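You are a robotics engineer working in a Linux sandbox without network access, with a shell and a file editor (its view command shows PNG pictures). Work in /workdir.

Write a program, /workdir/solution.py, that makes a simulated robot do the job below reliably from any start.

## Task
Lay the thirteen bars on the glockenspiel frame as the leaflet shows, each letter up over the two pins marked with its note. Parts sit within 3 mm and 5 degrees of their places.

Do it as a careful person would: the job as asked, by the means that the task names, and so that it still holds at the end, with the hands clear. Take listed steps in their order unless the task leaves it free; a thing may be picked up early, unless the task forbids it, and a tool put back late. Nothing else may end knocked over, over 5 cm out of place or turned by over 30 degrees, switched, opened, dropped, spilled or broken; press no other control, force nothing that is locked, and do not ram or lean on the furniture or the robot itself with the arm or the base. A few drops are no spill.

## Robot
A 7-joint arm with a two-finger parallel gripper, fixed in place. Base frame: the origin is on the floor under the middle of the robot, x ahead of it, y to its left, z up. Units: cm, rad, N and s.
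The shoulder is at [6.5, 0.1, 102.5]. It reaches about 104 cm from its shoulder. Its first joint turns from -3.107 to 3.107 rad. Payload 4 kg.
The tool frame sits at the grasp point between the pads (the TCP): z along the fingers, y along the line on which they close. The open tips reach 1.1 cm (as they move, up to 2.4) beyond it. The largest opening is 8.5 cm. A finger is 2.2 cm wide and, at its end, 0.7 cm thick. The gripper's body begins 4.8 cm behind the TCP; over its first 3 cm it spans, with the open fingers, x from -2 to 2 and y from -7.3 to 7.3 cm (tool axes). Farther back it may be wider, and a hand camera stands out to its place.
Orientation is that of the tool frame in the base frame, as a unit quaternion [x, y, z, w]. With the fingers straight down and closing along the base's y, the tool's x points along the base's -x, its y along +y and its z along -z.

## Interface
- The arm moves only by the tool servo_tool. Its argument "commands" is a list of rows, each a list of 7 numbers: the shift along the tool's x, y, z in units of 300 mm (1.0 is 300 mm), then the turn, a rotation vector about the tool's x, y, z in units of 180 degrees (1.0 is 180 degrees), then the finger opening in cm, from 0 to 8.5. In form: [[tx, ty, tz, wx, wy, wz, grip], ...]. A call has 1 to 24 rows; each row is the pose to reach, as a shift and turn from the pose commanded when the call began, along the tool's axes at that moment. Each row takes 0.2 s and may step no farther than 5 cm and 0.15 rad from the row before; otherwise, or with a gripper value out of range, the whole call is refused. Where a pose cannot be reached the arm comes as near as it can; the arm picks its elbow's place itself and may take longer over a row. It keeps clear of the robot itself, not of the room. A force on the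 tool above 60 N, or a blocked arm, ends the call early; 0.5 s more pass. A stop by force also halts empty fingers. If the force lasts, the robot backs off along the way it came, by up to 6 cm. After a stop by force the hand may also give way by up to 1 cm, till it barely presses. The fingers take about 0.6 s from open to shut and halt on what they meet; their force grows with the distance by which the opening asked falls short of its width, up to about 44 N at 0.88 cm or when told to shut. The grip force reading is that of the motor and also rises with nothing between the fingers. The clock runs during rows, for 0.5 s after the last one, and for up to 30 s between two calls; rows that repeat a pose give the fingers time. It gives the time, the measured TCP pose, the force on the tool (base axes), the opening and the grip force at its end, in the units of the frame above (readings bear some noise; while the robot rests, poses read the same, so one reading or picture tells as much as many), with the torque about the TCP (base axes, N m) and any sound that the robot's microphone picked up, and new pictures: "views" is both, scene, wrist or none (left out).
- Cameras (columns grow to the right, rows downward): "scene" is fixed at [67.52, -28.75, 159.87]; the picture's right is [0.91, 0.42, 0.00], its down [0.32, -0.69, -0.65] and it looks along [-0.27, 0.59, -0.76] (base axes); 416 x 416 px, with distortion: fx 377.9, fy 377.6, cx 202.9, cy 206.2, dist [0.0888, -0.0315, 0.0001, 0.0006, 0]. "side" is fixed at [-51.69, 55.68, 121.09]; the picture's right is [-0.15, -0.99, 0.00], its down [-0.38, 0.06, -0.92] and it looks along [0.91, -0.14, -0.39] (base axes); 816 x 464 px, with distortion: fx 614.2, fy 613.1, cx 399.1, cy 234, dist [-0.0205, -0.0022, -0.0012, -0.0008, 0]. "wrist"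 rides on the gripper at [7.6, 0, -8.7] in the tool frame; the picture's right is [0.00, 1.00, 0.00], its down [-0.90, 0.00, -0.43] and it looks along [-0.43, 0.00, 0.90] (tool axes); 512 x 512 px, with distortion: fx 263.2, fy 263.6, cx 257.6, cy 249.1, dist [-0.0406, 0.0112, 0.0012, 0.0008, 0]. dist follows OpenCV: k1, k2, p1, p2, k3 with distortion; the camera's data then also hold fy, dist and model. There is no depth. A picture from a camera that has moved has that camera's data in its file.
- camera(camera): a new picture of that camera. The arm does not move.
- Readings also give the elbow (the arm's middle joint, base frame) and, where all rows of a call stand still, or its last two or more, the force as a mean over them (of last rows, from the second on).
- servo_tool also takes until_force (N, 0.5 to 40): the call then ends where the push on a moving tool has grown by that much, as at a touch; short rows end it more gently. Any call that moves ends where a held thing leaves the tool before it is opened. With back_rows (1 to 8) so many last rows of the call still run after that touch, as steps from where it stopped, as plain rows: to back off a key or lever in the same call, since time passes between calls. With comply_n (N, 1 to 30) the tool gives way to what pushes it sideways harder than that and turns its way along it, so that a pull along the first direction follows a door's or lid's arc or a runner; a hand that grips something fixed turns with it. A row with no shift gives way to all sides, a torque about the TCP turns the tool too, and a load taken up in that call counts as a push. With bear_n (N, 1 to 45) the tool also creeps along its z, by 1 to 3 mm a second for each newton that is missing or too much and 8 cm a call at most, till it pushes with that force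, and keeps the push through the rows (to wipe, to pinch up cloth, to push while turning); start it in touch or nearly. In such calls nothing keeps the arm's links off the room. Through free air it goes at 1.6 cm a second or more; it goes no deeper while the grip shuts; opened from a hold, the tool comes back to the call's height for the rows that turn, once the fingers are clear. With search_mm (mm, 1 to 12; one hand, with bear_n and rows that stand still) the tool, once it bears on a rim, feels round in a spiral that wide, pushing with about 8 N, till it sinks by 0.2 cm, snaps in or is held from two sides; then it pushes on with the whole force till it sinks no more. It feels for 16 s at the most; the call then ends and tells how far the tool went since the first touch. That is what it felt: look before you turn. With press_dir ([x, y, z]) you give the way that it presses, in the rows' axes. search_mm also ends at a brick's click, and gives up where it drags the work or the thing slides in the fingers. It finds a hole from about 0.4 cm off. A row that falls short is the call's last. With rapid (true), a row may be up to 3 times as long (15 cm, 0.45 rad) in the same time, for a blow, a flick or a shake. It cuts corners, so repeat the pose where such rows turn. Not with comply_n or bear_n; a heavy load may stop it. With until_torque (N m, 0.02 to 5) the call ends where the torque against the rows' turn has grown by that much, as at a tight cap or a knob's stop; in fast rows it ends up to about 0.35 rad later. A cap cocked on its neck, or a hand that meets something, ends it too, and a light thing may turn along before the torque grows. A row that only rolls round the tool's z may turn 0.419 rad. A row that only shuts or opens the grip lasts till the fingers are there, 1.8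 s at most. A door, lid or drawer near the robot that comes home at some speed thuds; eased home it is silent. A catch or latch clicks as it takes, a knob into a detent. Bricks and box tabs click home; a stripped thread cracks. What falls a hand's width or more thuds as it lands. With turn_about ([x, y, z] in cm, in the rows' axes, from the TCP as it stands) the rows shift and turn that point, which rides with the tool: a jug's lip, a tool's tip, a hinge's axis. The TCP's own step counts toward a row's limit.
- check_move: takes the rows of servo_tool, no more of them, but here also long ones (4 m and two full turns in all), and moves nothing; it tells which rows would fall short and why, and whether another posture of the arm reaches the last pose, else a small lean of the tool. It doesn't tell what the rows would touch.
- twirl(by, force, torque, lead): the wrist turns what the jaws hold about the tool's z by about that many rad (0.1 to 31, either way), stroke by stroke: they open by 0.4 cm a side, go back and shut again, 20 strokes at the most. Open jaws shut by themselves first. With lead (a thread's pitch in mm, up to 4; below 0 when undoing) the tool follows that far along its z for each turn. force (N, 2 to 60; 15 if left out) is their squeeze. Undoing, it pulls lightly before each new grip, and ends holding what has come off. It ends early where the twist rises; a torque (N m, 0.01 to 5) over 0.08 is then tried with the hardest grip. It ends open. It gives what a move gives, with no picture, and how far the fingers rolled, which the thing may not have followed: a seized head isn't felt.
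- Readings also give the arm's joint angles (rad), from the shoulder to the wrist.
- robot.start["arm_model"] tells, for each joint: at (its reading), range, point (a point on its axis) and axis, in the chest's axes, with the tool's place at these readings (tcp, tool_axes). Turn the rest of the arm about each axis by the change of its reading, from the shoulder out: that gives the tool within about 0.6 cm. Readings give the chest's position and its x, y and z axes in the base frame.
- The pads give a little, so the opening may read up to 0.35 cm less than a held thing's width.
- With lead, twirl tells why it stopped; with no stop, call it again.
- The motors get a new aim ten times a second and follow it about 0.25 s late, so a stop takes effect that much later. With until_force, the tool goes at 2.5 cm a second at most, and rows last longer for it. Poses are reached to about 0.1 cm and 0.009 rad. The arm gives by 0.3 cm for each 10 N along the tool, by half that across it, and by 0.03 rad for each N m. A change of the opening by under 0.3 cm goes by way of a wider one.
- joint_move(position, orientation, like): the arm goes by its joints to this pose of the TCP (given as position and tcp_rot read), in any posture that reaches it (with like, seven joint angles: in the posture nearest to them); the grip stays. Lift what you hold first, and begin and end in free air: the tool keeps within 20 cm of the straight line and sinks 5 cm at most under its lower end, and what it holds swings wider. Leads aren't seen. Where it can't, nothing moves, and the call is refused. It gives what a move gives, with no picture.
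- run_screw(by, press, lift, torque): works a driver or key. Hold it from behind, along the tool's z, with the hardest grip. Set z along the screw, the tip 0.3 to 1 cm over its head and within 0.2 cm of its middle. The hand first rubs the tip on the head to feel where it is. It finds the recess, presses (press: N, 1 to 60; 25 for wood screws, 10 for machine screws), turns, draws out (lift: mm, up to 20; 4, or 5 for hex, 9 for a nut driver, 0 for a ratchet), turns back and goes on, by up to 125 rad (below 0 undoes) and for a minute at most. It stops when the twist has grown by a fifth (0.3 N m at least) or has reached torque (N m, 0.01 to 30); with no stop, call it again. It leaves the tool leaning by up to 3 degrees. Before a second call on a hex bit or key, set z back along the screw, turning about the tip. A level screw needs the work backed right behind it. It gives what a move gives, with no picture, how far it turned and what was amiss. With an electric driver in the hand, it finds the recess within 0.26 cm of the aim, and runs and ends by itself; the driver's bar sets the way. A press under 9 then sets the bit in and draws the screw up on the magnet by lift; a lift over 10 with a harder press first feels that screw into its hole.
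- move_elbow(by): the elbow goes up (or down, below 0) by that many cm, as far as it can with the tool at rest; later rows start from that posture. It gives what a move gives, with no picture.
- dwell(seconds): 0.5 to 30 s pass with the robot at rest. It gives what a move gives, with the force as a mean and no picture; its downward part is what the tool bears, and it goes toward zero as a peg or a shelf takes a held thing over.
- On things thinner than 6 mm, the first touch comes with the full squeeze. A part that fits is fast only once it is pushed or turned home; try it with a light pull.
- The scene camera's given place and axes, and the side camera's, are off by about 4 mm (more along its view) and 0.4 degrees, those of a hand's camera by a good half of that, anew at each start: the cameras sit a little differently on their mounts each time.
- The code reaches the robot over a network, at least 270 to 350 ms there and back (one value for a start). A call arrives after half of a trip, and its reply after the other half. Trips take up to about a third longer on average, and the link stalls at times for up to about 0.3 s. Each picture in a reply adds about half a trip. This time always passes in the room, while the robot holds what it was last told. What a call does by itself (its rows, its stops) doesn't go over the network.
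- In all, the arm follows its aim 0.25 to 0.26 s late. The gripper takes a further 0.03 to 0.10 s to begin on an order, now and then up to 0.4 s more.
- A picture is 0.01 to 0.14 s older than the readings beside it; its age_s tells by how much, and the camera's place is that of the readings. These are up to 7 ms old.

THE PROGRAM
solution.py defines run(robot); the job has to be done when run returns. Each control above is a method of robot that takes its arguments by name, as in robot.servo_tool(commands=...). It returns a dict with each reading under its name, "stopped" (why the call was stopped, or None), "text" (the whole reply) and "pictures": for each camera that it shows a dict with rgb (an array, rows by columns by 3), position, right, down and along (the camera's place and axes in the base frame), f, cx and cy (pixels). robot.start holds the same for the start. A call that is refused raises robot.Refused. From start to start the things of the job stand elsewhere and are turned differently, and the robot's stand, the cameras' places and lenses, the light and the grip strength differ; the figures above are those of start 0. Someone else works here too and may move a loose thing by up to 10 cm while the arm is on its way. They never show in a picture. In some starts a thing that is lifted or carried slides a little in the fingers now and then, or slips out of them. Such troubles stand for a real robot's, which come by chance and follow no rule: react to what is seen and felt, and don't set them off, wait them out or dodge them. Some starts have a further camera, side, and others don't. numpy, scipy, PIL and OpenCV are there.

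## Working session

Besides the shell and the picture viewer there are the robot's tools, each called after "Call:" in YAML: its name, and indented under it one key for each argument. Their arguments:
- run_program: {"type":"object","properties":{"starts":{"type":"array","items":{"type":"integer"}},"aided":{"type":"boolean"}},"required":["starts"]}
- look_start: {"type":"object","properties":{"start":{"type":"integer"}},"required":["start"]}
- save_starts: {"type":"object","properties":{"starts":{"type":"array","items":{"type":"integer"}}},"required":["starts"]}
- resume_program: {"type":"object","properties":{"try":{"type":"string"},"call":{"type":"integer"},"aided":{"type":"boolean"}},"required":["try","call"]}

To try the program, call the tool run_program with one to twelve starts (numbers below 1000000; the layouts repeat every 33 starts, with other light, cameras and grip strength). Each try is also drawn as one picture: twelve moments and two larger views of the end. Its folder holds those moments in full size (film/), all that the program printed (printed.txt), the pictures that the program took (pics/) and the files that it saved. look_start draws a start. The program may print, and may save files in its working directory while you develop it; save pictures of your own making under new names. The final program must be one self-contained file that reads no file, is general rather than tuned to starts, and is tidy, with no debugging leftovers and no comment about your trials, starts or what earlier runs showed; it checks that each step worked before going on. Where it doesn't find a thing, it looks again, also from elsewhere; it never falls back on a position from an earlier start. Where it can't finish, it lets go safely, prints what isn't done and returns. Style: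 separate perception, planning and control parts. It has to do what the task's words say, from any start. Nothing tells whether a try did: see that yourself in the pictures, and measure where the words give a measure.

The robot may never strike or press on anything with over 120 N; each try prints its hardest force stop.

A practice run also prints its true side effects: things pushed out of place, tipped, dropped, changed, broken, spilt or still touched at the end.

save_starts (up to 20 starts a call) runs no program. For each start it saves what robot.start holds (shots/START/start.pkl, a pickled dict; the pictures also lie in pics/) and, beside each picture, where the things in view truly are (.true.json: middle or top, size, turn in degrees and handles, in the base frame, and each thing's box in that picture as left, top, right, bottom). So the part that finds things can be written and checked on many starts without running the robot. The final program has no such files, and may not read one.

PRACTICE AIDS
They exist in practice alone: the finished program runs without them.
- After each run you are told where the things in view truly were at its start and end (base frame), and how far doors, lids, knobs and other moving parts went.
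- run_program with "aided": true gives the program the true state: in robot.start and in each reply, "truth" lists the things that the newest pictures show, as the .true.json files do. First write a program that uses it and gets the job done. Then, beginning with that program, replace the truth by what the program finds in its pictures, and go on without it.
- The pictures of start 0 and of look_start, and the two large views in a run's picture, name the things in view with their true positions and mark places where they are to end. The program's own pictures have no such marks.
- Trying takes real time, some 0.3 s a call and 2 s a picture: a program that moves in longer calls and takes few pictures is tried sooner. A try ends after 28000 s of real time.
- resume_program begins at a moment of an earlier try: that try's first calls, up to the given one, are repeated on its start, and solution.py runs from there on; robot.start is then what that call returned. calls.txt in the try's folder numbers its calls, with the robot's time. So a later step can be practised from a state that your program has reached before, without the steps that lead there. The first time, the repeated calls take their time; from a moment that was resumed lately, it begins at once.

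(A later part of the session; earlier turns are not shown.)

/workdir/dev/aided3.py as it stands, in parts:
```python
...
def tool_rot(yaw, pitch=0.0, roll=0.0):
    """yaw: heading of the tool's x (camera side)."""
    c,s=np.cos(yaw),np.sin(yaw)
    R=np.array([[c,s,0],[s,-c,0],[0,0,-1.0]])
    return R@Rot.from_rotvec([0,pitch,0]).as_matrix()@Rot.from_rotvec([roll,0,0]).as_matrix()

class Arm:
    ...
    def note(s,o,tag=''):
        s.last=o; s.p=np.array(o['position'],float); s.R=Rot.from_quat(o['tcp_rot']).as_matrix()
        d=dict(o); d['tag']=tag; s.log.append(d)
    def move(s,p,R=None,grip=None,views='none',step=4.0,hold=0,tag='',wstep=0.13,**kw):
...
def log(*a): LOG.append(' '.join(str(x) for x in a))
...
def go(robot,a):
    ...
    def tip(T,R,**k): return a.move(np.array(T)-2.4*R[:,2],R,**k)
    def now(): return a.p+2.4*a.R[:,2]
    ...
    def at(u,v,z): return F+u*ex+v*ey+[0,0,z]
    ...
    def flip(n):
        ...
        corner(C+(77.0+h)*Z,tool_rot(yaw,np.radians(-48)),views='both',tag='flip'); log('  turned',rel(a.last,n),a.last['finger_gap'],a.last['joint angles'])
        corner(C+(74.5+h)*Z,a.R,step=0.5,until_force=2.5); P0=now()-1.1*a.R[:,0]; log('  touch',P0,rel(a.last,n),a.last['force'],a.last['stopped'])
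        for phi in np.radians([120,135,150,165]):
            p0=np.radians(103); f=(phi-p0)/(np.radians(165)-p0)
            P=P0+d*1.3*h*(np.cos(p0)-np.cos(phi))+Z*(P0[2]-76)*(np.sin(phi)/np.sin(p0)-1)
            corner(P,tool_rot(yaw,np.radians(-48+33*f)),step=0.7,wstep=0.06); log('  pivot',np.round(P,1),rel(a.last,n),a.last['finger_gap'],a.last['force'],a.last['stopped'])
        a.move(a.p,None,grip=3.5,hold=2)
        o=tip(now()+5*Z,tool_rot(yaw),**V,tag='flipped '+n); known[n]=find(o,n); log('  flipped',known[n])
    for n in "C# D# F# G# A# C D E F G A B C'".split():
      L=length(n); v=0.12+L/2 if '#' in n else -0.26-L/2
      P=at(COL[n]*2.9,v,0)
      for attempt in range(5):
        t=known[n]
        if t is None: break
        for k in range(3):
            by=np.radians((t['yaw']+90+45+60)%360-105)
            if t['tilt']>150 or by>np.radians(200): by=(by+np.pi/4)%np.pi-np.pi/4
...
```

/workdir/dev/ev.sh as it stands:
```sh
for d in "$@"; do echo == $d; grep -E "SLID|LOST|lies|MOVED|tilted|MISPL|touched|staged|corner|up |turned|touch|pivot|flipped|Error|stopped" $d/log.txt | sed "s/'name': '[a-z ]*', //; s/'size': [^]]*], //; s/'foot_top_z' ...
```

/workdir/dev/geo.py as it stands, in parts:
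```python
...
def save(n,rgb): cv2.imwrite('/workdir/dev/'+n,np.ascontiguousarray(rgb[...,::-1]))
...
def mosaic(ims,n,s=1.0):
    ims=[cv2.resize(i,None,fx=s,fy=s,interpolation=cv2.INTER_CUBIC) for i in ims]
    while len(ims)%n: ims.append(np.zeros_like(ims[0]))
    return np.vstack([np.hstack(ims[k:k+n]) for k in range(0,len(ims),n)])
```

```bash
cd /workdir; python3 - <<'E'
s=open('dev/aided3.py').read()
i=s.index('    for n in "C# D# F#')
s=s[:i]+'''
    R=tool_rot(y)
    tip(at(0,-16,79),R,grip=2.0,hold=3)
    def raw(d):
        d=R.T@np.array(d); a.note(robot.servo_tool(commands=[[*(d/30),0,0,0,a.grip]],views='none')); return a.p
    p0=a.p.copy()
    log('x sweep',np.round([raw([0.03,0,0])-p0 for k in range(14)],2).T)
    log('back',np.round([raw([-0.03,0,0])-p0 for k in range(14)],2).T)
    log('z sweep',np.round([raw([0,0,-0.1])-p0 for k in range(12)],2).T)
    log('back',np.round([raw([0,0,0.1])-p0 for k in range(12)],2).T)
    log('ab',np.round([raw([0,0,-1 if k%2==0 else 1])-p0 for k in range(8)],2).T)
    for g in (2.0,3.2,0.5):
        tip(at(0,-16,76.8),R,grip=g,hold=3)
        tip(at(0,-16,75.5),R,step=0.1,until_force=3); log('desk',g,a.p,a.last['force'],a.last['stopped'][:20])
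    def pick(n,deep):
        t=known[n]; B=np.array(t['centre'])*[1,1,0]; R=tool_rot(np.radians(t['yaw']+90))
        tip(now()*[1,1,0]+82*Z,a.R); tip(B+82*Z,R,grip=3.2,hold=2,views='wrist'); tip(B+78.5*Z,R,step=2)
        if deep:
            tip(B+77.3*Z,R,step=1);tip(B+76*Z,R,step=0.1,until_force=3); log('mat',a.p)
        tip(B+77.6*Z,R,step=1); a.move(a.p,None,grip=1.0,hold=3); tip(B+82*Z,R)
    pick('C#',True); flip('C#')
    for k in range(2):
        t=known['C#']; B=np.array(t['centre'])*[1,1,0]; R=tool_rot(np.radians((t['yaw']+90-45)%180+45))
        tip(B+79*Z,R,grip=3.2,hold=2);tip(B+76.15*Z,R,step=1);a.move(a.p,None,grip=1.0,hold=3); tip(B+80*Z,R); flip('C#')
'''
open('solution.py','w').write(s); open('dev/exp4.py','w').write(s)
E
```

```text
(no output)
```

Call:
run_program:
  starts: [5]
  aided: true

```text
start 5: the program ran to its end; ended at 156 s after 108 calls; force stops 0; side effects: none; picture: runs/009_start5/film.png
truly, at the start (base frame, cm): natural note bar middle [9.5, 58.5, 77.9], turned -54.0 degrees; sharp note bar middle [14.7, 52.4, 77.9], turned -53.0 degrees; natural note bar middle [69.8, 2.9, 77.9], turned -34.0 degrees; sharp note bar middle [54.0, 13.1, 77.9], turned -32.0 degrees; natural note bar middle [4.8, 65.1, 77.9], turned -54.0 degrees; natural note bar middle [58.2, 10.9, 77.9], turned -35.0 degrees; sharp note bar middle [19.5, 45.9, 77.9], turned -51.0 degrees; natural note bar middle [12.2, 55.6, 77.9], turned -50.0 degrees; sharp note bar middle [65.9, 5.6, 77.9], turned -37.0 degrees; natural note bar middle [50.1, 15.7, 77.9], turned -35.0 degrees; sharp note bar middle [7.3, 61.9, 77.9], turned -51.0 degrees; natural note bar middle [62.1, 8.2, 77.9], turned -32.0 degrees; natural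 note bar middle [17.0, 49.0, 77.9], turned -54.0 degrees; drive pedal footswitch middle [60.7, 30.3, 80.6], slid to -0.0 (shut 0.0, open 0.2); glockenspiel frame middle [42.4, 42.4, 77.9], turned -45.0 degrees; drive gain knob middle [64.6, 36.6, 80.3], turned to 135.0 degrees (shut 0.0, open 270.0)
truly, at the end (base frame, cm): 
truly, parts that move: drive pedal footswitch slides from 0 (shut) to 2 (open) mm: -0 at the start, -0 to -0 on the way, -0 at the end; drive gain knob turns from 0 (shut) to 270 (open) degrees: 135 at the start, 135 to 135 on the way, 135 at the end; tempo dial turns from 0 (shut) to 270 (open) degrees: 67.5 at the start, 67.5 to 67.5 on the way, 67.5 at the end; metronome switch turns from -12 (shut) to 12 (open) degrees: -12 at the start, -12 to -12 on the way, -12 at the end
crash
```

```bash
cd /workdir; cat runs/009_start5/log.txt | sed "s/'name': '[a-z ]*', //; s/'size': [^]]*], //; s/'foot_top_z'/z/" | cut -c1-200
```

```text
frame [42.4 42.4  0. ]
x sweep [[ 0.01  0.04  0.08  0.08  0.19  0.18  0.19  0.18  0.27  0.29  0.3   0.3
   0.3   0.43]
 [ 0.    0.12  0.21  0.2   0.17  0.17  0.17  0.17  0.14  0.24  0.24  0.24
   0.24  0.3 ]
 [ 0.   -0.01 -0.01 -0.01 -0.02 -0.03 -0.03 -0.03  0.01 -0.02 -0.01 -0.01
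  -0.01  0.  ]]
back [[ 0.38  0.29  0.3   0.29  0.29  0.2   0.21  0.21  0.21  0.07  0.07  0.07
   0.07  0.07]
 [ 0.18  0.25  0.25  0.25  0.25  0.26  0.27  0.26  0.27  0.21  0.2   0.2
   0.2   0.2 ]
 [-0.01 -0.04 -0.02 -0.03 -0.02 -0.01  0.   -0.01  0.    0.    0.    0.
   0.    0.  ]]
z sweep [[-0.07 -0.04  0.07  0.06  0.06 -0.04 -0.03  0.02 -0.01  0.01 -0.02  0.  ]
 [ 0.22  0.22  0.22  0.2   0.21  0.23  0.22  0.24  0.22  0.23  0.21  0.22]
 [-0.13 -0.22 -0.33 -0.42 -0.52 -0.61 -0.6  -0.76 -0.87 -0.98 -1.09 -1.18]]
back [[ 0.02  0.01  0.01  0.01  0.01  0.   -0.01 -0.05 -0.05 -0.02 -0.03 -0.04]
 [ 0.21  0.21  0.23  0.22  0.2   0.19  0.26  0.16  0.17  0.18  0.17  0.16]
 [-1.05 -1.06 -0.96 -0.86 -0.6  -0.63 -0.48 -0.4  -0.41 -0.17 -0.2  -0.07]]
ab [[-0.01  0.02 -0.02 -0.05 -0.02  0.03 -0.02 -0.04]
 [ 0.16  0.28  0.28  0.25  0.28  0.23  0.2   0.2 ]
 [-1.04  0.04 -0.99  0.09 -1.01  0.   -1.03  0.01]]
desk 2.0 [31.17 31.1  78.43] [-0.2, -0.6, 0.0] stopped in row 11: t
desk 3.2 [31.04 31.09 78.32] [-0.3, 0.1, 0.8] stopped in row 11: t
desk 0.5 [31.19 31.2  78.43] [0.5, 0.0, 0.7] stopped in row 10: t
mat [14.62 52.34 79.12]
  staged {'centre': [31.2, 30.8, 76.2], 'yaw': 45.0, 'tilt': 0, z: [76.0, 76.5]}
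  corner [31.24106757 30.74900601 76.02232718] None [-0.269, 1.241, -0.871, 1.792, -0.031, 0.812, 2.049]
  up ([-0.88, 0.03, 2.32], 45.0, 1, [31.1, 30.9, 83.1]) 1.97
  turned ([-0.92, 0.04, 2.32], 45.0, 103, [31.0, 31.0, 82.3]) 1.97 [1.37, 0.86, -0.086, 1.693, 0.726, 1.288, 0.44]
  touch [31.21664541 30.67970516 81.43745319] ([-0.96, 0.0, 2.3], 45.0, 103, [31.1, 30.8, 81.4]) [0.4, -0.2, 0.6] stopped in row 4: the force on the tool changed by as much as was asked; the commanded
  pivot [29.8 32.1 80.8] ([-1.01, 0.0, 2.3], 45.0, 116, [29.7, 32.2, 81.0]) 1.97 [0.7, -0.6, 1.5] None
  pivot [28.8 33.1 79.9] ([-1.09, 0.03, 2.18], 45.0, 136, [28.7, 33.3, 80.0]) 1.97 [0.3, 0.5, 0.4] None
  pivot [28.  33.9 78.8] ([-1.14, -0.03, 2.18], 45.0, 148, [28.0, 33.8, 79.1]) 1.97 [-0.2, -0.3, -0.6] None
  pivot [27.5 34.4 77.4] ([-1.18, 0.0, 2.06], 45.0, 163, [27.5, 34.4, 77.8]) 1.97 [-0.2, -0.5, 1.7] None
  flipped {'centre': [27.3, 34.5, 76.2], 'yaw': 45.0, 'tilt': 180, z: [76.0, 76.5]}
  staged None
Traceback (most recent call last):
  File "solution.py", line 47, in run
    try: go(robot,a)
         ~~^^^^^^^^^
  File "solution.py", line 138, in go
    tip(B+79*Z,R,grip=3.2,hold=2);tip(B+76.15*Z,R,step=1);a.move(a.p,None,grip=1.0,hold=3); tip(B+80*Z,R); flip('C#')
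                                                                                                           ~~~~^^^^^^
  File "solution.py", line 99, in flip
    C=np.array(t['centre'])*[1,1,0]
               ~^^^^^^^^^^
TypeError: 'NoneType' object is not subscriptable
```

```bash
cd /workdir; ls; ls dev runs; cat dev/geo.py; cat dev/explore_base.py
```

```text
dev
pics
runs
shots
solution.py
start0
dev:
a.png
aided1.py
aided2.py
aided3.py
b.png
c.png
d.png
ev.sh
exp4.py
explore_base.py
fit_frame.py
fit_pins.py
geo.py
summ.py
truth.py
x5.npy

runs:
002_start5
004_start5
005_start5
006_start0
006_start1
006_start2
006_start3
007_start10
007_start3
007_start4
007_start6
007_start7
007_start8
008_start0
008_start10
008_start11
008_start6
008_start9
009_start5
import numpy as np, cv2, pickle
from scipy.spatial.transform import Rotation as Rot
class Cam:
    def __init__(s,p,corr=None):
        s.rgb=p['rgb']; s.pos=np.array(p['position'],float)
        R=np.array([p['right'],p['down'],p['along']],float).T
        U,_,V=np.linalg.svd(R); s.R=U@V
        s.pos0,s.R0=s.pos.copy(),s.R.copy()
        s.K=np.array([[p['f'],0,p['cx']],[0,p.get('fy',p['f']),p['cy']],[0,0,1]]); s.d=np.array(p['dist'],float)
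        if corr is not None: s.correct(corr)
    def correct(s,c):
        s.pos=s.pos0+s.R0@c[:3]; s.R=s.R0@Rot.from_rotvec(c[3:]).as_matrix()
    def proj(s,P):
        Q=(np.asarray(P,float)-s.pos)@s.R
        x,y=Q[...,0]/Q[...,2],Q[...,1]/Q[...,2]
        k1,k2,p1,p2,k3=s.d; r=x*x+y*y; f=1+r*(k1+r*(k2+r*k3))
        return np.stack([s.K[0,0]*(x*f+2*p1*x*y+p2*(r+2*x*x))+s.K[0,2], s.K[1,1]*(y*f+p1*(r+2*y*y)+2*p2*x*y)+s.K[1,2]],-1)
    def back(s,uv,z):
        n=cv2.undistortPoints(np.asarray(uv,float).reshape(-1,1,2),s.K,s.d).reshape(-1,2)
        d=np.c_[n,np.ones(len(n))]@s.R.T
        return s.pos+d*((z-s.pos[2])/d[:,2])[:,None]
    def rect(s,o,yaw,z,ur,vr,ppc):
        u=np.arange(ur[0],ur[1],1/ppc); v=np.arange(vr[1],vr[0],-1/ppc)
        U,V=np.meshgrid(u,v); c,n=np.cos(yaw),np.sin(yaw)
        P=np.stack([o[0]+c*U-n*V,o[1]+n*U+c*V,np.full_like(U,z)],-1)
        m=s.proj(P).astype(np.float32)
        return cv2.remap(s.rgb,m[...,0],m[...,1],cv2.INTER_CUBIC)
def save(n,rgb): cv2.imwrite('/workdir/dev/'+n,np.ascontiguousarray(rgb[...,::-1]))
def grid(im,ur,vr,ppc,step=1):
    im=im.copy()
    for u in np.arange(np.ceil(ur[0]),ur[1],step):
        x=int(round((u-ur[0])*ppc)); im[::6,x:x+1]=(0,255,255); cv2.putText(im,'%g'%u,(x+2,12),0,0.4,(0,255,255))
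    for v in np.arange(np.ceil(vr[0]),vr[1],step):
        y=int(round((vr[1]-v)*ppc)); im[y:y+1,::6]=(0,255,255); cv2.putText(im,'%g'%v,(2,y-2),0,0.4,(0,255,255))
    return im
def mosaic(ims,n,s=1.0):
    ims=[cv2.resize(i,None,fx=s,fy=s,interpolation=cv2.INTER_CUBIC) for i in ims]
    while len(ims)%n: ims.append(np.zeros_like(ims[0]))
    return np.vstack([np.hstack(ims[k:k+n]) for k in range(0,len(ims),n)])
import numpy as np, pickle
from scipy.spatial.transform import Rotation as Rot

def tool_rot(yaw, pitch=0.0, roll=0.0):
    """yaw: heading of the tool's x (camera side)."""
    c,s=np.cos(yaw),np.sin(yaw)
    R=np.array([[c,s,0],[s,-c,0],[0,0,-1.0]])
    return R@Rot.from_rotvec([0,pitch,0]).as_matrix()@Rot.from_rotvec([roll,0,0]).as_matrix()

class Arm:
    def __init__(s,robot):
        s.r=robot; s.grip=8.5; s.log=[]; s.note(robot.start)
    def note(s,o,tag=''):
        s.last=o; s.p=np.array(o['position'],float); s.R=Rot.from_quat(o['tcp_rot']).as_matrix()
        d=dict(o); d['tag']=tag; s.log.append(d)
    def move(s,p,R=None,grip=None,views='none',step=4.0,hold=0,tag='',wstep=0.13,**kw):
        p=np.array(p,float); R=s.R if R is None else R
        if grip is not None: s.grip=grip
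        d=s.R.T@(p-s.p); w=Rot.from_matrix(s.R.T@R).as_rotvec()
        n=int(max(1,np.ceil(np.linalg.norm(d)/step),np.ceil(np.linalg.norm(w)/wstep)))
        if n+hold>24:
            s.move(s.p+(p-s.p)/2,s.R@Rot.from_rotvec(w/2).as_matrix(),step=step)
            return s.move(p,R,None,views,step,hold,tag,**kw)
        rows=[[*(d*k/n/30),*(w*k/n/np.pi),s.grip] for k in range(1,n+1)]
        rows+= [rows[-1]]*hold
        out=s.r.servo_tool(commands=[[float(v) for v in r] for r in rows],views=views,**kw)
        s.note(out,tag)
        print(len(s.log)-1,tag,np.round(p,2),'err',np.round(s.p-p,2),np.round(Rot.from_matrix(s.R@R.T).as_rotvec(),3),'gap',out['finger_gap'],out['gripper_force'],'F',out['force'],out['stopped'],out['clock'],'q',out['joint angles'])
        if np.linalg.norm(s.p-p)>1 and not kw: s.save(); raise RuntimeError(out['text'])
        return out
    def turn_to(s,p,yaw):
        y0=np.arctan2(s.R[1,0],s.R[0,0])%(2*np.pi)
        s.move((s.p+p)/2,tool_rot((y0+yaw)/2)); s.move(p,tool_rot(yaw))
    def save(s):
        pickle.dump(s.log,open('log.pkl','wb'))
```

```bash
cd /workdir; cat dev/aided3.py; cat dev/fit_frame.py; cat dev/truth.py
```

```text
import numpy as np, pickle
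from scipy.spatial.transform import Rotation as Rot

def tool_rot(yaw, pitch=0.0, roll=0.0):
    """yaw: heading of the tool's x (camera side)."""
    c,s=np.cos(yaw),np.sin(yaw)
    R=np.array([[c,s,0],[s,-c,0],[0,0,-1.0]])
    return R@Rot.from_rotvec([0,pitch,0]).as_matrix()@Rot.from_rotvec([roll,0,0]).as_matrix()

class Arm:
    def __init__(s,robot):
        s.r=robot; s.grip=8.5; s.log=[]; s.note(robot.start)
    def note(s,o,tag=''):
        s.last=o; s.p=np.array(o['position'],float); s.R=Rot.from_quat(o['tcp_rot']).as_matrix()
        d=dict(o); d['tag']=tag; s.log.append(d)
    def move(s,p,R=None,grip=None,views='none',step=4.0,hold=0,tag='',wstep=0.13,**kw):
        p=np.array(p,float); R=s.R if R is None else R
        if grip is not None: s.grip=grip
        d=s.R.T@(p-s.p); w=Rot.from_matrix(s.R.T@R).as_rotvec()
        n=int(max(1,np.ceil(np.linalg.norm(d)/step),np.ceil(np.linalg.norm(w)/wstep)))
        if n+hold>24:
            s.move(s.p+(p-s.p)/2,s.R@Rot.from_rotvec(w/2).as_matrix(),step=step)
            return s.move(p,R,None,views,step,hold,tag,**kw)
        rows=[[*(d*k/n/30),*(w*k/n/np.pi),s.grip] for k in range(1,n+1)]
        rows+= [rows[-1]]*hold
        out=s.r.servo_tool(commands=[[float(v) for v in r] for r in rows],views=views,**kw)
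        s.note(out,tag)
        if 0: print(len(s.log)-1,tag,np.round(p,2),'err',np.round(s.p-p,2),np.round(Rot.from_matrix(s.R@R.T).as_rotvec(),3),'gap',out['finger_gap'],out['gripper_force'],'F',out['force'],out['stopped'],out['clock'],'q',out['joint angles'])
        if np.linalg.norm(s.p-p)>1 and not kw and not out["stopped"]: s.save(); raise RuntimeError(out['text'])
        return out
    def turn_to(s,p,yaw):
        y0=np.arctan2(s.R[1,0],s.R[0,0])%(2*np.pi)
        s.move((s.p+p)/2,tool_rot((y0+yaw)/2)); s.move(p,tool_rot(yaw))
    def save(s):
        pickle.dump(s.log,open('log.pkl','wb'))

NOTES="C C# D D# E F F# G G# A A# B C'".split()
COL={'C':-3.5,'D':-2.5,'E':-1.5,'F':-.5,'G':.5,'A':1.5,'B':2.5,"C'":3.5,'C#':-3,'D#':-2,'F#':0,'G#':1,'A#':2}
def length(n): return 11.2*2**(-NOTES.index(n)/24)
def find(o,n):
    r=[t for t in o['truth'] if 'note bar' in t['name'] and abs(t['size'][1]-length(n))<0.07]
    return r[0] if r else None
LOG=[]
def log(*a): LOG.append(' '.join(str(x) for x in a))
def run(robot):
    a=Arm(robot)
    try: go(robot,a)
    except Exception as e:
        import traceback; log(traceback.format_exc()); print('crash')
    finally:
        for o in a.log:
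            for k in ('scene','side'):
                if o is not a.log[0]: o.get('pictures',{}).pop(k,None)
        a.save(); open('log.txt','w').write('\n'.join(LOG)+'\n')
S=np.array([6.5,0.06,102.5])
def lean_for(P,yaw):
    for th in np.radians(np.arange(0,40,2)):
        if np.linalg.norm(P-33.35*tool_rot(yaw,th)[:,2]-S)<71.7: break
    return th
def go(robot,a):
    ex=np.array([1,-1,0])/2**.5; ey=np.array([1,1,0])/2**.5; y=np.pi/4; Z=np.array([0,0,1.])
    V=dict(views='wrist',hold=1)
    def tip(T,R,**k): return a.move(np.array(T)-2.4*R[:,2],R,**k)
    def now(): return a.p+2.4*a.R[:,2]
    known={n:find(robot.start,n) for n in NOTES}
    def update(o):
        for m in NOTES:
            t2=find(o,m)
            if t2:
                if known[m] and np.linalg.norm(np.subtract(t2['centre'],known[m]['centre']))>0.3: log('MOVED',m,known[m]['centre'],known[m]['yaw'],'->',t2['centre'],t2['yaw'],t2['tilt'],o['clock'])
                known[m]=t2
    a.turn_to(np.array([42,42,102.]),y)
    o=a.move([42,42,102],tool_rot(y),**V,tag='high')
    F=np.array([t for t in o['truth'] if 'frame' in t['name']][0]['centre'])*[1,1,0]
    log('frame',F)
    F=round(F@ex/2.5)*2.5*ex+round(F@ey/2.5)*2.5*ey
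    def at(u,v,z): return F+u*ex+v*ey+[0,0,z]
    a.move(at(0,-4,90),tool_rot(y,0.1),**V,tag='f')
    a.move(at(-3,-2,87),tool_rot(y+0.9,0.1),**V,tag='f')
    a.move(at(3,-2,87),tool_rot(y-0.9,0.1),**V,tag='f')
    a.move(at(0,-3,87),tool_rot(y,0.5),**V,tag='f')
    a.move(at(0,-8,88),tool_rot(y))
    def rel(o,n):
        t=find(o,n)
        return None if t is None else (np.round(a.R.T@(np.array(t['centre'])-a.p),2).tolist(),t['yaw'],t['tilt'],t['centre'])
    def lost(n):
        c=now()*[1,1,0]; log('LOST',n,a.last['clock'],np.round(now(),1),(a.last['stopped'] or '')[:40],find(a.last,n))
        th=lean_for(c+86*Z,y); R=tool_rot(y,max(th,0.2))
        tip(now()+3*Z,a.R,grip=8.5,hold=1)
        tip(c+86*Z-3*ey,R,**V,tag='lost '+n)
        tip(c+83*Z-4*ex-2*ey,R,**V,tag='lost '+n)
        o=tip(c+83*Z+4*ex-2*ey,R,**V,tag='lost '+n)
        known[n]=find(o,n); log('   lies',known[n])
    def flip(n):
        yaw=y+np.pi/2; d=-ex; C=at(0,-16,0)
        tip(C+82*Z,tool_rot(yaw),step=3)
        tip(C+76.15*Z,tool_rot(yaw),step=1); a.move(a.p,None,grip=3.2,hold=2)
        tip(C+79*Z,tool_rot(yaw),**V,tag='staged '+n); t=find(a.last,n); log('  staged',t)
        C=np.array(t['centre'])*[1,1,0]
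        R1=tool_rot(yaw,np.radians(55))
        def corner(P,R,**k): return tip(P+1.1*R[:,0],R,**k)
        corner(C+78*Z,R1,**V,tag='flip'); corner(C+76.1*Z,R1,step=0.5,until_force=4); log('  corner',now()-1.1*a.R[:,0],a.last['stopped'],a.last['joint angles'])
        a.move(a.p,None,grip=1.3,hold=3)
        h=length(n)/2
        corner(C+(77.5+h)*Z,R1,step=2); log('  up',rel(a.last,n),a.last['finger_gap'])
        corner(C+(77.5+h)*Z,tool_rot(yaw,0)); 
        corner(C+(77.0+h)*Z,tool_rot(yaw,np.radians(-48)),views='both',tag='flip'); log('  turned',rel(a.last,n),a.last['finger_gap'],a.last['joint angles'])
        corner(C+(74.5+h)*Z,a.R,step=0.5,until_force=2.5); P0=now()-1.1*a.R[:,0]; log('  touch',P0,rel(a.last,n),a.last['force'],a.last['stopped'])
        for phi in np.radians([120,135,150,165]):
            p0=np.radians(103); f=(phi-p0)/(np.radians(165)-p0)
            P=P0+d*1.3*h*(np.cos(p0)-np.cos(phi))+Z*(P0[2]-76)*(np.sin(phi)/np.sin(p0)-1)
            corner(P,tool_rot(yaw,np.radians(-48+33*f)),step=0.7,wstep=0.06); log('  pivot',np.round(P,1),rel(a.last,n),a.last['finger_gap'],a.last['force'],a.last['stopped'])
        a.move(a.p,None,grip=3.5,hold=2)
        o=tip(now()+5*Z,tool_rot(yaw),**V,tag='flipped '+n); known[n]=find(o,n); log('  flipped',known[n])
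    for n in "C# D# F# G# A# C D E F G A B C'".split():
      L=length(n); v=0.12+L/2 if '#' in n else -0.26-L/2
      P=at(COL[n]*2.9,v,0)
      for attempt in range(5):
        t=known[n]
        if t is None: break
        for k in range(3):
            by=np.radians((t['yaw']+90+45+60)%360-105)
            if t['tilt']>150 or by>np.radians(200): by=(by+np.pi/4)%np.pi-np.pi/4
            B=np.array(t['centre'])*[1,1,0]
            th=max(lean_for(B+82*Z,by),lean_for(P+82*Z,y)); R=tool_rot(by,th)
            if now()[2]<81.5: tip(now()*[1,1,0]+82*Z,a.R)
            o=tip(B+82*Z,R,grip=3.2,views='wrist',hold=2,tag='look '+n); update(o)
            if np.linalg.norm(np.subtract(t['centre'],known[n]['centre']))<0.3: break
            t=known[n]
        t=known[n]
        if 8<t['tilt']<172: log('tilted',n,t); break
        B=np.array(t['centre'])*[1,1,0]
        gz=t['centre'][2]-0.25
        if gz<77.2: gz+=0.1+1.1*np.sin(th)
        else: gz+=-0.75+1.1*np.sin(th)
        tip(B+(gz+1.2)*Z,R,step=2)
        tip(B+gz*Z,R,step=1,until_force=5)
        if a.last['stopped']: log('touched on way down',now())
        a.move(a.p,None,grip=1.0,hold=3,tag='grip'); r0=rel(a.last,n)
        o=tip(now()*[1,1,0]+80.8*Z,a.R,step=2,tag='lift '+n); r1=rel(o,n)
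        if o['finger_gap']<1.7: lost(n); continue
        if t['tilt']>172: flip(n); continue
        R=tool_rot(y,th)
        o=tip(P+80.8*Z,R,step=3,tag='carry')
        if o['finger_gap']<1.7: lost(n); continue
        o=tip(P+80.5*Z,R,**V,tag='hover '+n); r2=rel(o,n)
        slid=r1 and r2 and (np.abs(np.subtract(r2[0],r0[0])).max()>0.2 or r2[2]>1)
        log(n,round(np.degrees(th)),'SLID' if slid else '',r0 and r0[:3],r1 and r1[:3],r2 and r2[:3],o['finger_gap'],o['gripper_force'],o['clock'])
        if o['finger_gap']<1.7: lost(n); continue
        held=np.array(r2[0]); held[1]=0
        for k in range(3):
            G=P+80.65*Z-R@held
            if np.linalg.norm((a.p-G)[:2])<0.07: break
            a.move(G,R)
        G=P+max(78.95,78.55+(2.4-held[2])+1.1*np.sin(th))*Z-R@held
        o=a.move(G,R,step=0.4,until_force=8,tag='insert')
        log('    insert',np.round(now()[2],2),np.round((a.p-G),2),o['force'],(o['stopped'] or '')[:50])
        a.move(a.p,None,grip=2.4,hold=2); f=a.last['force']
        o=a.move(a.p+[0,0,3],None,**V,step=2,tag='placed '+n)
        known[n]=t=find(o,n); log('    placed',f,np.round(np.array(t['centre'])-P,2).tolist(),t['yaw'],t['tilt'])
        if t['centre'][2]>79 or np.linalg.norm((np.array(t['centre'])-P)[:2])>0.4: log('MISPLACED')
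        break
    o=a.move(at(0,-5,92),tool_rot(y,0.2),grip=8.5,views='wrist',hold=3,tag='end')
    log([t for t in o['truth'] if 'frame' in t['name']])
import sys; sys.path.insert(0,'/workdir/dev')
from geo import *
from scipy.optimize import least_squares
from scipy.ndimage import map_coordinates, gaussian_filter1d
np.set_printoptions(precision=3,suppress=True,linewidth=160)
L=pickle.load(open('runs/005_start5/log.pkl','rb')); L0=pickle.load(open('runs/004_start5/log.pkl','rb'))
cams=[Cam(o['pictures']['wrist']) for o in L if o['tag']=='f']+[Cam(L0[i]['pictures']['wrist']) for i in (1,2,3,4,5,6,8,9,11,12,13)]
O=np.array([42.426,42.426]); Rz=Rot.from_euler('z',-np.pi/4).as_matrix()
def W(P): return P@Rz.T+[*O,0]
# rail: u, v, angle, half length, half width
rails=np.array([[0,-7.66,0.128,11.5,0.55],[0,-2.55,0.04,11.45,.55],[-1.43,2.1,-0.04,8.6,.55],[-1.43,7.35,-0.128,8.6,.55]])
def outline(rails,z):
    P=[];N=[]
    for u,v,a,l,w in rails:
        t=np.array([np.cos(a),np.sin(a),0]); n=np.array([-np.sin(a),np.cos(a),0]); c=np.array([u,v,z])
        for s in (-1,1):
            for k in np.linspace(-.96,.96,30): P.append(c+k*l*t+s*w*n); N.append(s*n)
            for k in np.linspace(-.55,.55,5): P.append(c+s*l*t+k*w*n); N.append(s*t)
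    return W(np.array(P)),np.array(N)@Rz.T
def samp(im,pts):
    return np.stack([map_coordinates(im[...,k].astype(float),[pts[...,1],pts[...,0]],order=1,mode='nearest') for k in range(3)],-1)
def measure(c,P,N,R):
    p=c.proj(P); T=np.cross([0,0,1],N); t=c.proj(P+0.01*T)-p; n=np.c_[t[:,1],-t[:,0]]; n/=np.linalg.norm(n,axis=1)[:,None]
    n*=np.sign(((c.proj(P+0.01*N)-p)*n).sum(1))[:,None]
    s=np.arange(-R-2,R+2.01,0.25); pts=p[:,None]+s[None,:,None]*n[:,None]
    f=samp(c.rgb,pts)+4; r=(f[...,0]-f[...,1])/(f[...,0]+f[...,1])
    g=r[:,:-12]-r[:,12:]; k=g.argmax(1); i=np.arange(len(p))
    ok=(g[i,k]>0.22)&(r[i,k]>0.45)&(p.min(1)>6)&(p.max(1)<505)&(((P-c.pos)@c.R[:,2])>3)
    off=np.zeros(len(p))
    for j in np.where(ok)[0]:
        seg=r[j,k[j]:k[j]+13]; mid=(seg[0]+seg[-1])/2
        off[j]=s[k[j]]+0.25*(np.clip((seg-seg[-1])/(seg[0]-seg[-1]),0,1).sum()-0.5)
    q=p+off[:,None]*n
    pts=q[:,None]+np.arange(-2,2.01,.25)[None,:,None]*n[:,None]
    f=samp(c.rgb,pts); d=f[...,0]-f[...,1]*((f[:,-1,0]+3)/(f[:,-1,1]+3))[:,None]
    a=np.clip(d/np.maximum(d[:,:1],1),0,1); q2=q+n*(-2+0.25*(a.sum(1)-.5))[:,None]
    return (q2 if len(sys.argv)<2 else q),n,ok
x=np.r_[rails.ravel(),78.5,np.zeros(6),0,0,1]
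def setc(c,x): 
    c.correct(x[21:27])
for R in (7,4,2,2):
    P,N=outline(x[:20].reshape(4,5),x[20]); M=[]
    for c in cams: setc(c,x); M.append(measure(c,P,N,R))
    def res(x,split=False):
        P,N=outline(x[:20].reshape(4,5),x[20]); out=[]
        for c,(q,n,ok) in zip(cams,M):
            setc(c,x); pp=c.proj(P[ok]); pp=(pp-[257.6,249.1])*(x[29] if FREE else 1)+[257.6,249.1]+(x[27:29] if FREE else 0)
            out.append(((pp-q[ok])*n[ok]).sum(1))
        return out if split else np.concatenate(out)
    FREE=False
    x=least_squares(res,x,loss='cauchy',f_scale=0.3 if R<5 else 1).x
    print(R,np.median(abs(res(x))),x[20:])
print(x[:20].reshape(4,5))
x1=x.copy()
FREE=True
x=least_squares(res,x,loss='cauchy',f_scale=0.3).x
print('free',np.median(abs(res(x))),x[20:])
FREE=False; x=x1
P,N=outline(x[:20].reshape(4,5),x[20])
for c,(q,n,ok) in zip(cams,M):
    setc(c,x)
    r=least_squares(lambda d:((c.proj(P[ok]+d)-q[ok])*n[ok]).sum(1),np.zeros(3),loss='cauchy',f_scale=0.3)
    print(ok.sum(),r.x,np.median(abs(r.fun)))
np.save('dev/x5.npy',x)
import json,glob,pickle,sys
import numpy as np
def truth(s):
    out={}
    for f in glob.glob(f'/workdir/shots/{s}/pics/*.true.json'):
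        for t in json.load(open(f))['things']:
            t=dict(t); t.pop('box',None)
            out[(t['name'],tuple(t['centre']))]=t
    return list(out.values())
if __name__=='__main__':
  for s in map(int,sys.argv[1:]):
    d=pickle.load(open(f'/workdir/shots/{s}/start.pkl','rb'))
    print('---',s,d['position'],d['tcp_rot'],d['joint angles'],d['chest position'],list(d['pictures']), d['pictures']['scene']['position'], d['pictures']['wrist']['f'])
    for t in truth(s):
        print('  ',t['name'],t['centre'],t.get('size'),t.get('yaw'),t.get('tilt'),t.get('foot_top_z'))
```

View /workdir/start0/pics/000_scene.png

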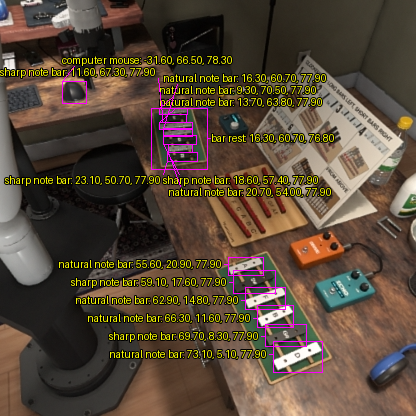

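```bash
cd /workdir; cat > dev/t1.py <<'E'
import sys; sys.path.insert(0,'/workdir/dev')
from geo import *
ims=[]
for s in range(12):
    d=pickle.load(open(f'shots/{s}/start.pkl','rb'))
    p=d['pictures']['scene']['rgb']; ims.append(cv2.resize(p,(400,400)))
    print(s,d['position'],d['tcp_rot'],{k:v['rgb'].shape for k,v in d['pictures'].items()})
save('a.png',mosaic(ims,4))
print(d.keys()); print({k:v for k,v in d['pictures']['wrist'].items() if k!='rgb'}); print(d['arm_model'])
L=pickle.load(open('runs/008_start9/log.pkl','rb'))
print([o['tag'] for o in L if o.get('pictures')])
I=[o for o in L if o.get('pictures')]
save('b.png',mosaic([I[i]['pictures']['wrist']['rgb'] for i in (0,1,2,3,6,7,8,21,22,23,42,-1)],4,0.8))
E
python dev/t1.py
```

```text
0 [0.02, 47.57, 101.26] [0.0, 1.0, 0.0, 0.0] {'scene': (416, 416, 3), 'wrist': (512, 512, 3), 'side': (464, 816, 3)}
1 [-0.94, 45.98, 104.78] [0.0, 1.0, 0.0, 0.0] {'scene': (416, 416, 3), 'wrist': (512, 512, 3), 'side': (464, 816, 3)}
2 [47.06, 27.23, 102.05] [0.0, 1.0, 0.0, 0.0] {'scene': (416, 416, 3), 'wrist': (512, 512, 3), 'side': (464, 816, 3)}
3 [34.01, 30.92, 104.92] [0.0, 1.0, 0.001, 0.0] {'scene': (416, 416, 3), 'wrist': (512, 512, 3), 'side': (464, 816, 3)}
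4 [22.03, 37.69, 107.22] [0.0, 1.0, 0.0, 0.0] {'scene': (416, 416, 3), 'wrist': (512, 512, 3), 'side': (464, 816, 3)}
5 [46.72, 27.74, 102.38] [0.0, 1.0, 0.0, 0.0] {'scene': (416, 416, 3), 'wrist': (512, 512, 3), 'side': (464, 816, 3)}
6 [41.54, 19.7, 104.27] [0.0, 1.0, 0.0, 0.0] {'scene': (416, 416, 3), 'wrist': (512, 512, 3), 'side': (464, 816, 3)}
7 [36.72, 32.73, 103.07] [0.0, 1.0, 0.0, 0.0] {'scene': (416, 416, 3), 'wrist': (512, 512, 3), 'side': (464, 816, 3)}
8 [4.37, 45.78, 100.26] [0.0, 1.0, 0.0, 0.0] {'scene': (416, 416, 3), 'wrist': (512, 512, 3), 'side': (464, 816, 3)}
9 [17.19, 42.66, 107.65] [0.0, 1.0, 0.0, 0.0] {'scene': (416, 416, 3), 'wrist': (512, 512, 3), 'side': (464, 816, 3)}
10 [35.95, 26.72, 107.32] [0.0, 1.0, 0.0, 0.0] {'scene': (416, 416, 3), 'wrist': (512, 512, 3), 'side': (464, 816, 3)}
11 [36.53, 27.89, 110.42] [0.001, 1.0, 0.001, 0.0] {'scene': (416, 416, 3), 'wrist': (512, 512, 3), 'side': (464, 816, 3)}
dict_keys(['stopped', 'text', 'clock', 'position', 'tcp_rot', 'force', 'wrist_torque', 'finger_gap', 'gripper_force', 'joint angles', 'elbow', 'chest position', 'chest axes', 'pictures', 'arm_model'])
{'position': array([ 28.94,  27.81, 119.2 ]), 'right': array([ 6.e-04,  1.e+00, -0.e+00]), 'down': array([ 9.035e-01, -5.000e-04,  4.285e-01]), 'along': array([ 4.285e-01, -2.000e-04, -9.035e-01]), 'f': 263.2, 'cx': 257.6, 'cy': 249.1, 'fy': 263.6, 'dist': array([-0.0406,  0.0112,  0.0012,  0.0008,  0.    ]), 'model': 'radial', 'age_s': 0.045}
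{'at': [0.73251, 0.23911, -0.00524, 1.39522, 0.00017, 1.50657, 2.40297], 'range': [[-3.05433, 3.05433], [-2.19911, 2.19911], [-3.05433, 3.05433], [0.03491, 2.53073], [-3.05433, 3.05433], [-2.04204, 2.04204], [-3.05433, 3.05433]], 'point': [[6.0, 0.0, -12.84], [6.36, -0.4, 0.0], [10.49, 2.46, 20.44], [13.77, 6.26, 40.88], [28.73, 20.72, 39.56], [36.54, 27.85, 38.89], [36.53, 27.88, 22.14]], 'axis': [[0.0, 0.0, 1.0], [-0.6687, 0.7435, 0.0], [-0.1761, -0.1584, -0.9716], [-0.6725, 0.7401, 0.0012], [-0.7386, -0.6712, 0.0634], [-0.6725, 0.7401, 0.001], [0.0001, -0.0013, 1.0]], 'slides': [False, False, False, False, False, False, False], 'tcp': [36.53, 27.9, 7.94], 'tool_axes': [[-1.0, 0.001, 0.0001], [0.001, 1.0, 0.0013], [-0.0001, 0.0013, -1.0]]}
['', 'high', 'f', 'f', 'f', 'f', 'look C#', 'hover C#', 'placed C#', 'look D#', 'hover D#', 'placed D#', 'look F#', 'hover F#', 'placed F#', 'look G#', 'hover G#', 'placed G#', 'look A#', 'hover A#', 'placed A#', 'look C', 'hover C', 'placed C', 'look D', 'hover D', 'placed D', 'look E', 'hover E', 'placed E', 'look F', 'hover F', 'placed F', 'look G', 'hover G', 'placed G', 'look A', 'hover A', 'placed A', 'look B', 'hover B', 'placed B', "look C'", "hover C'", "placed C'", 'end']
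```

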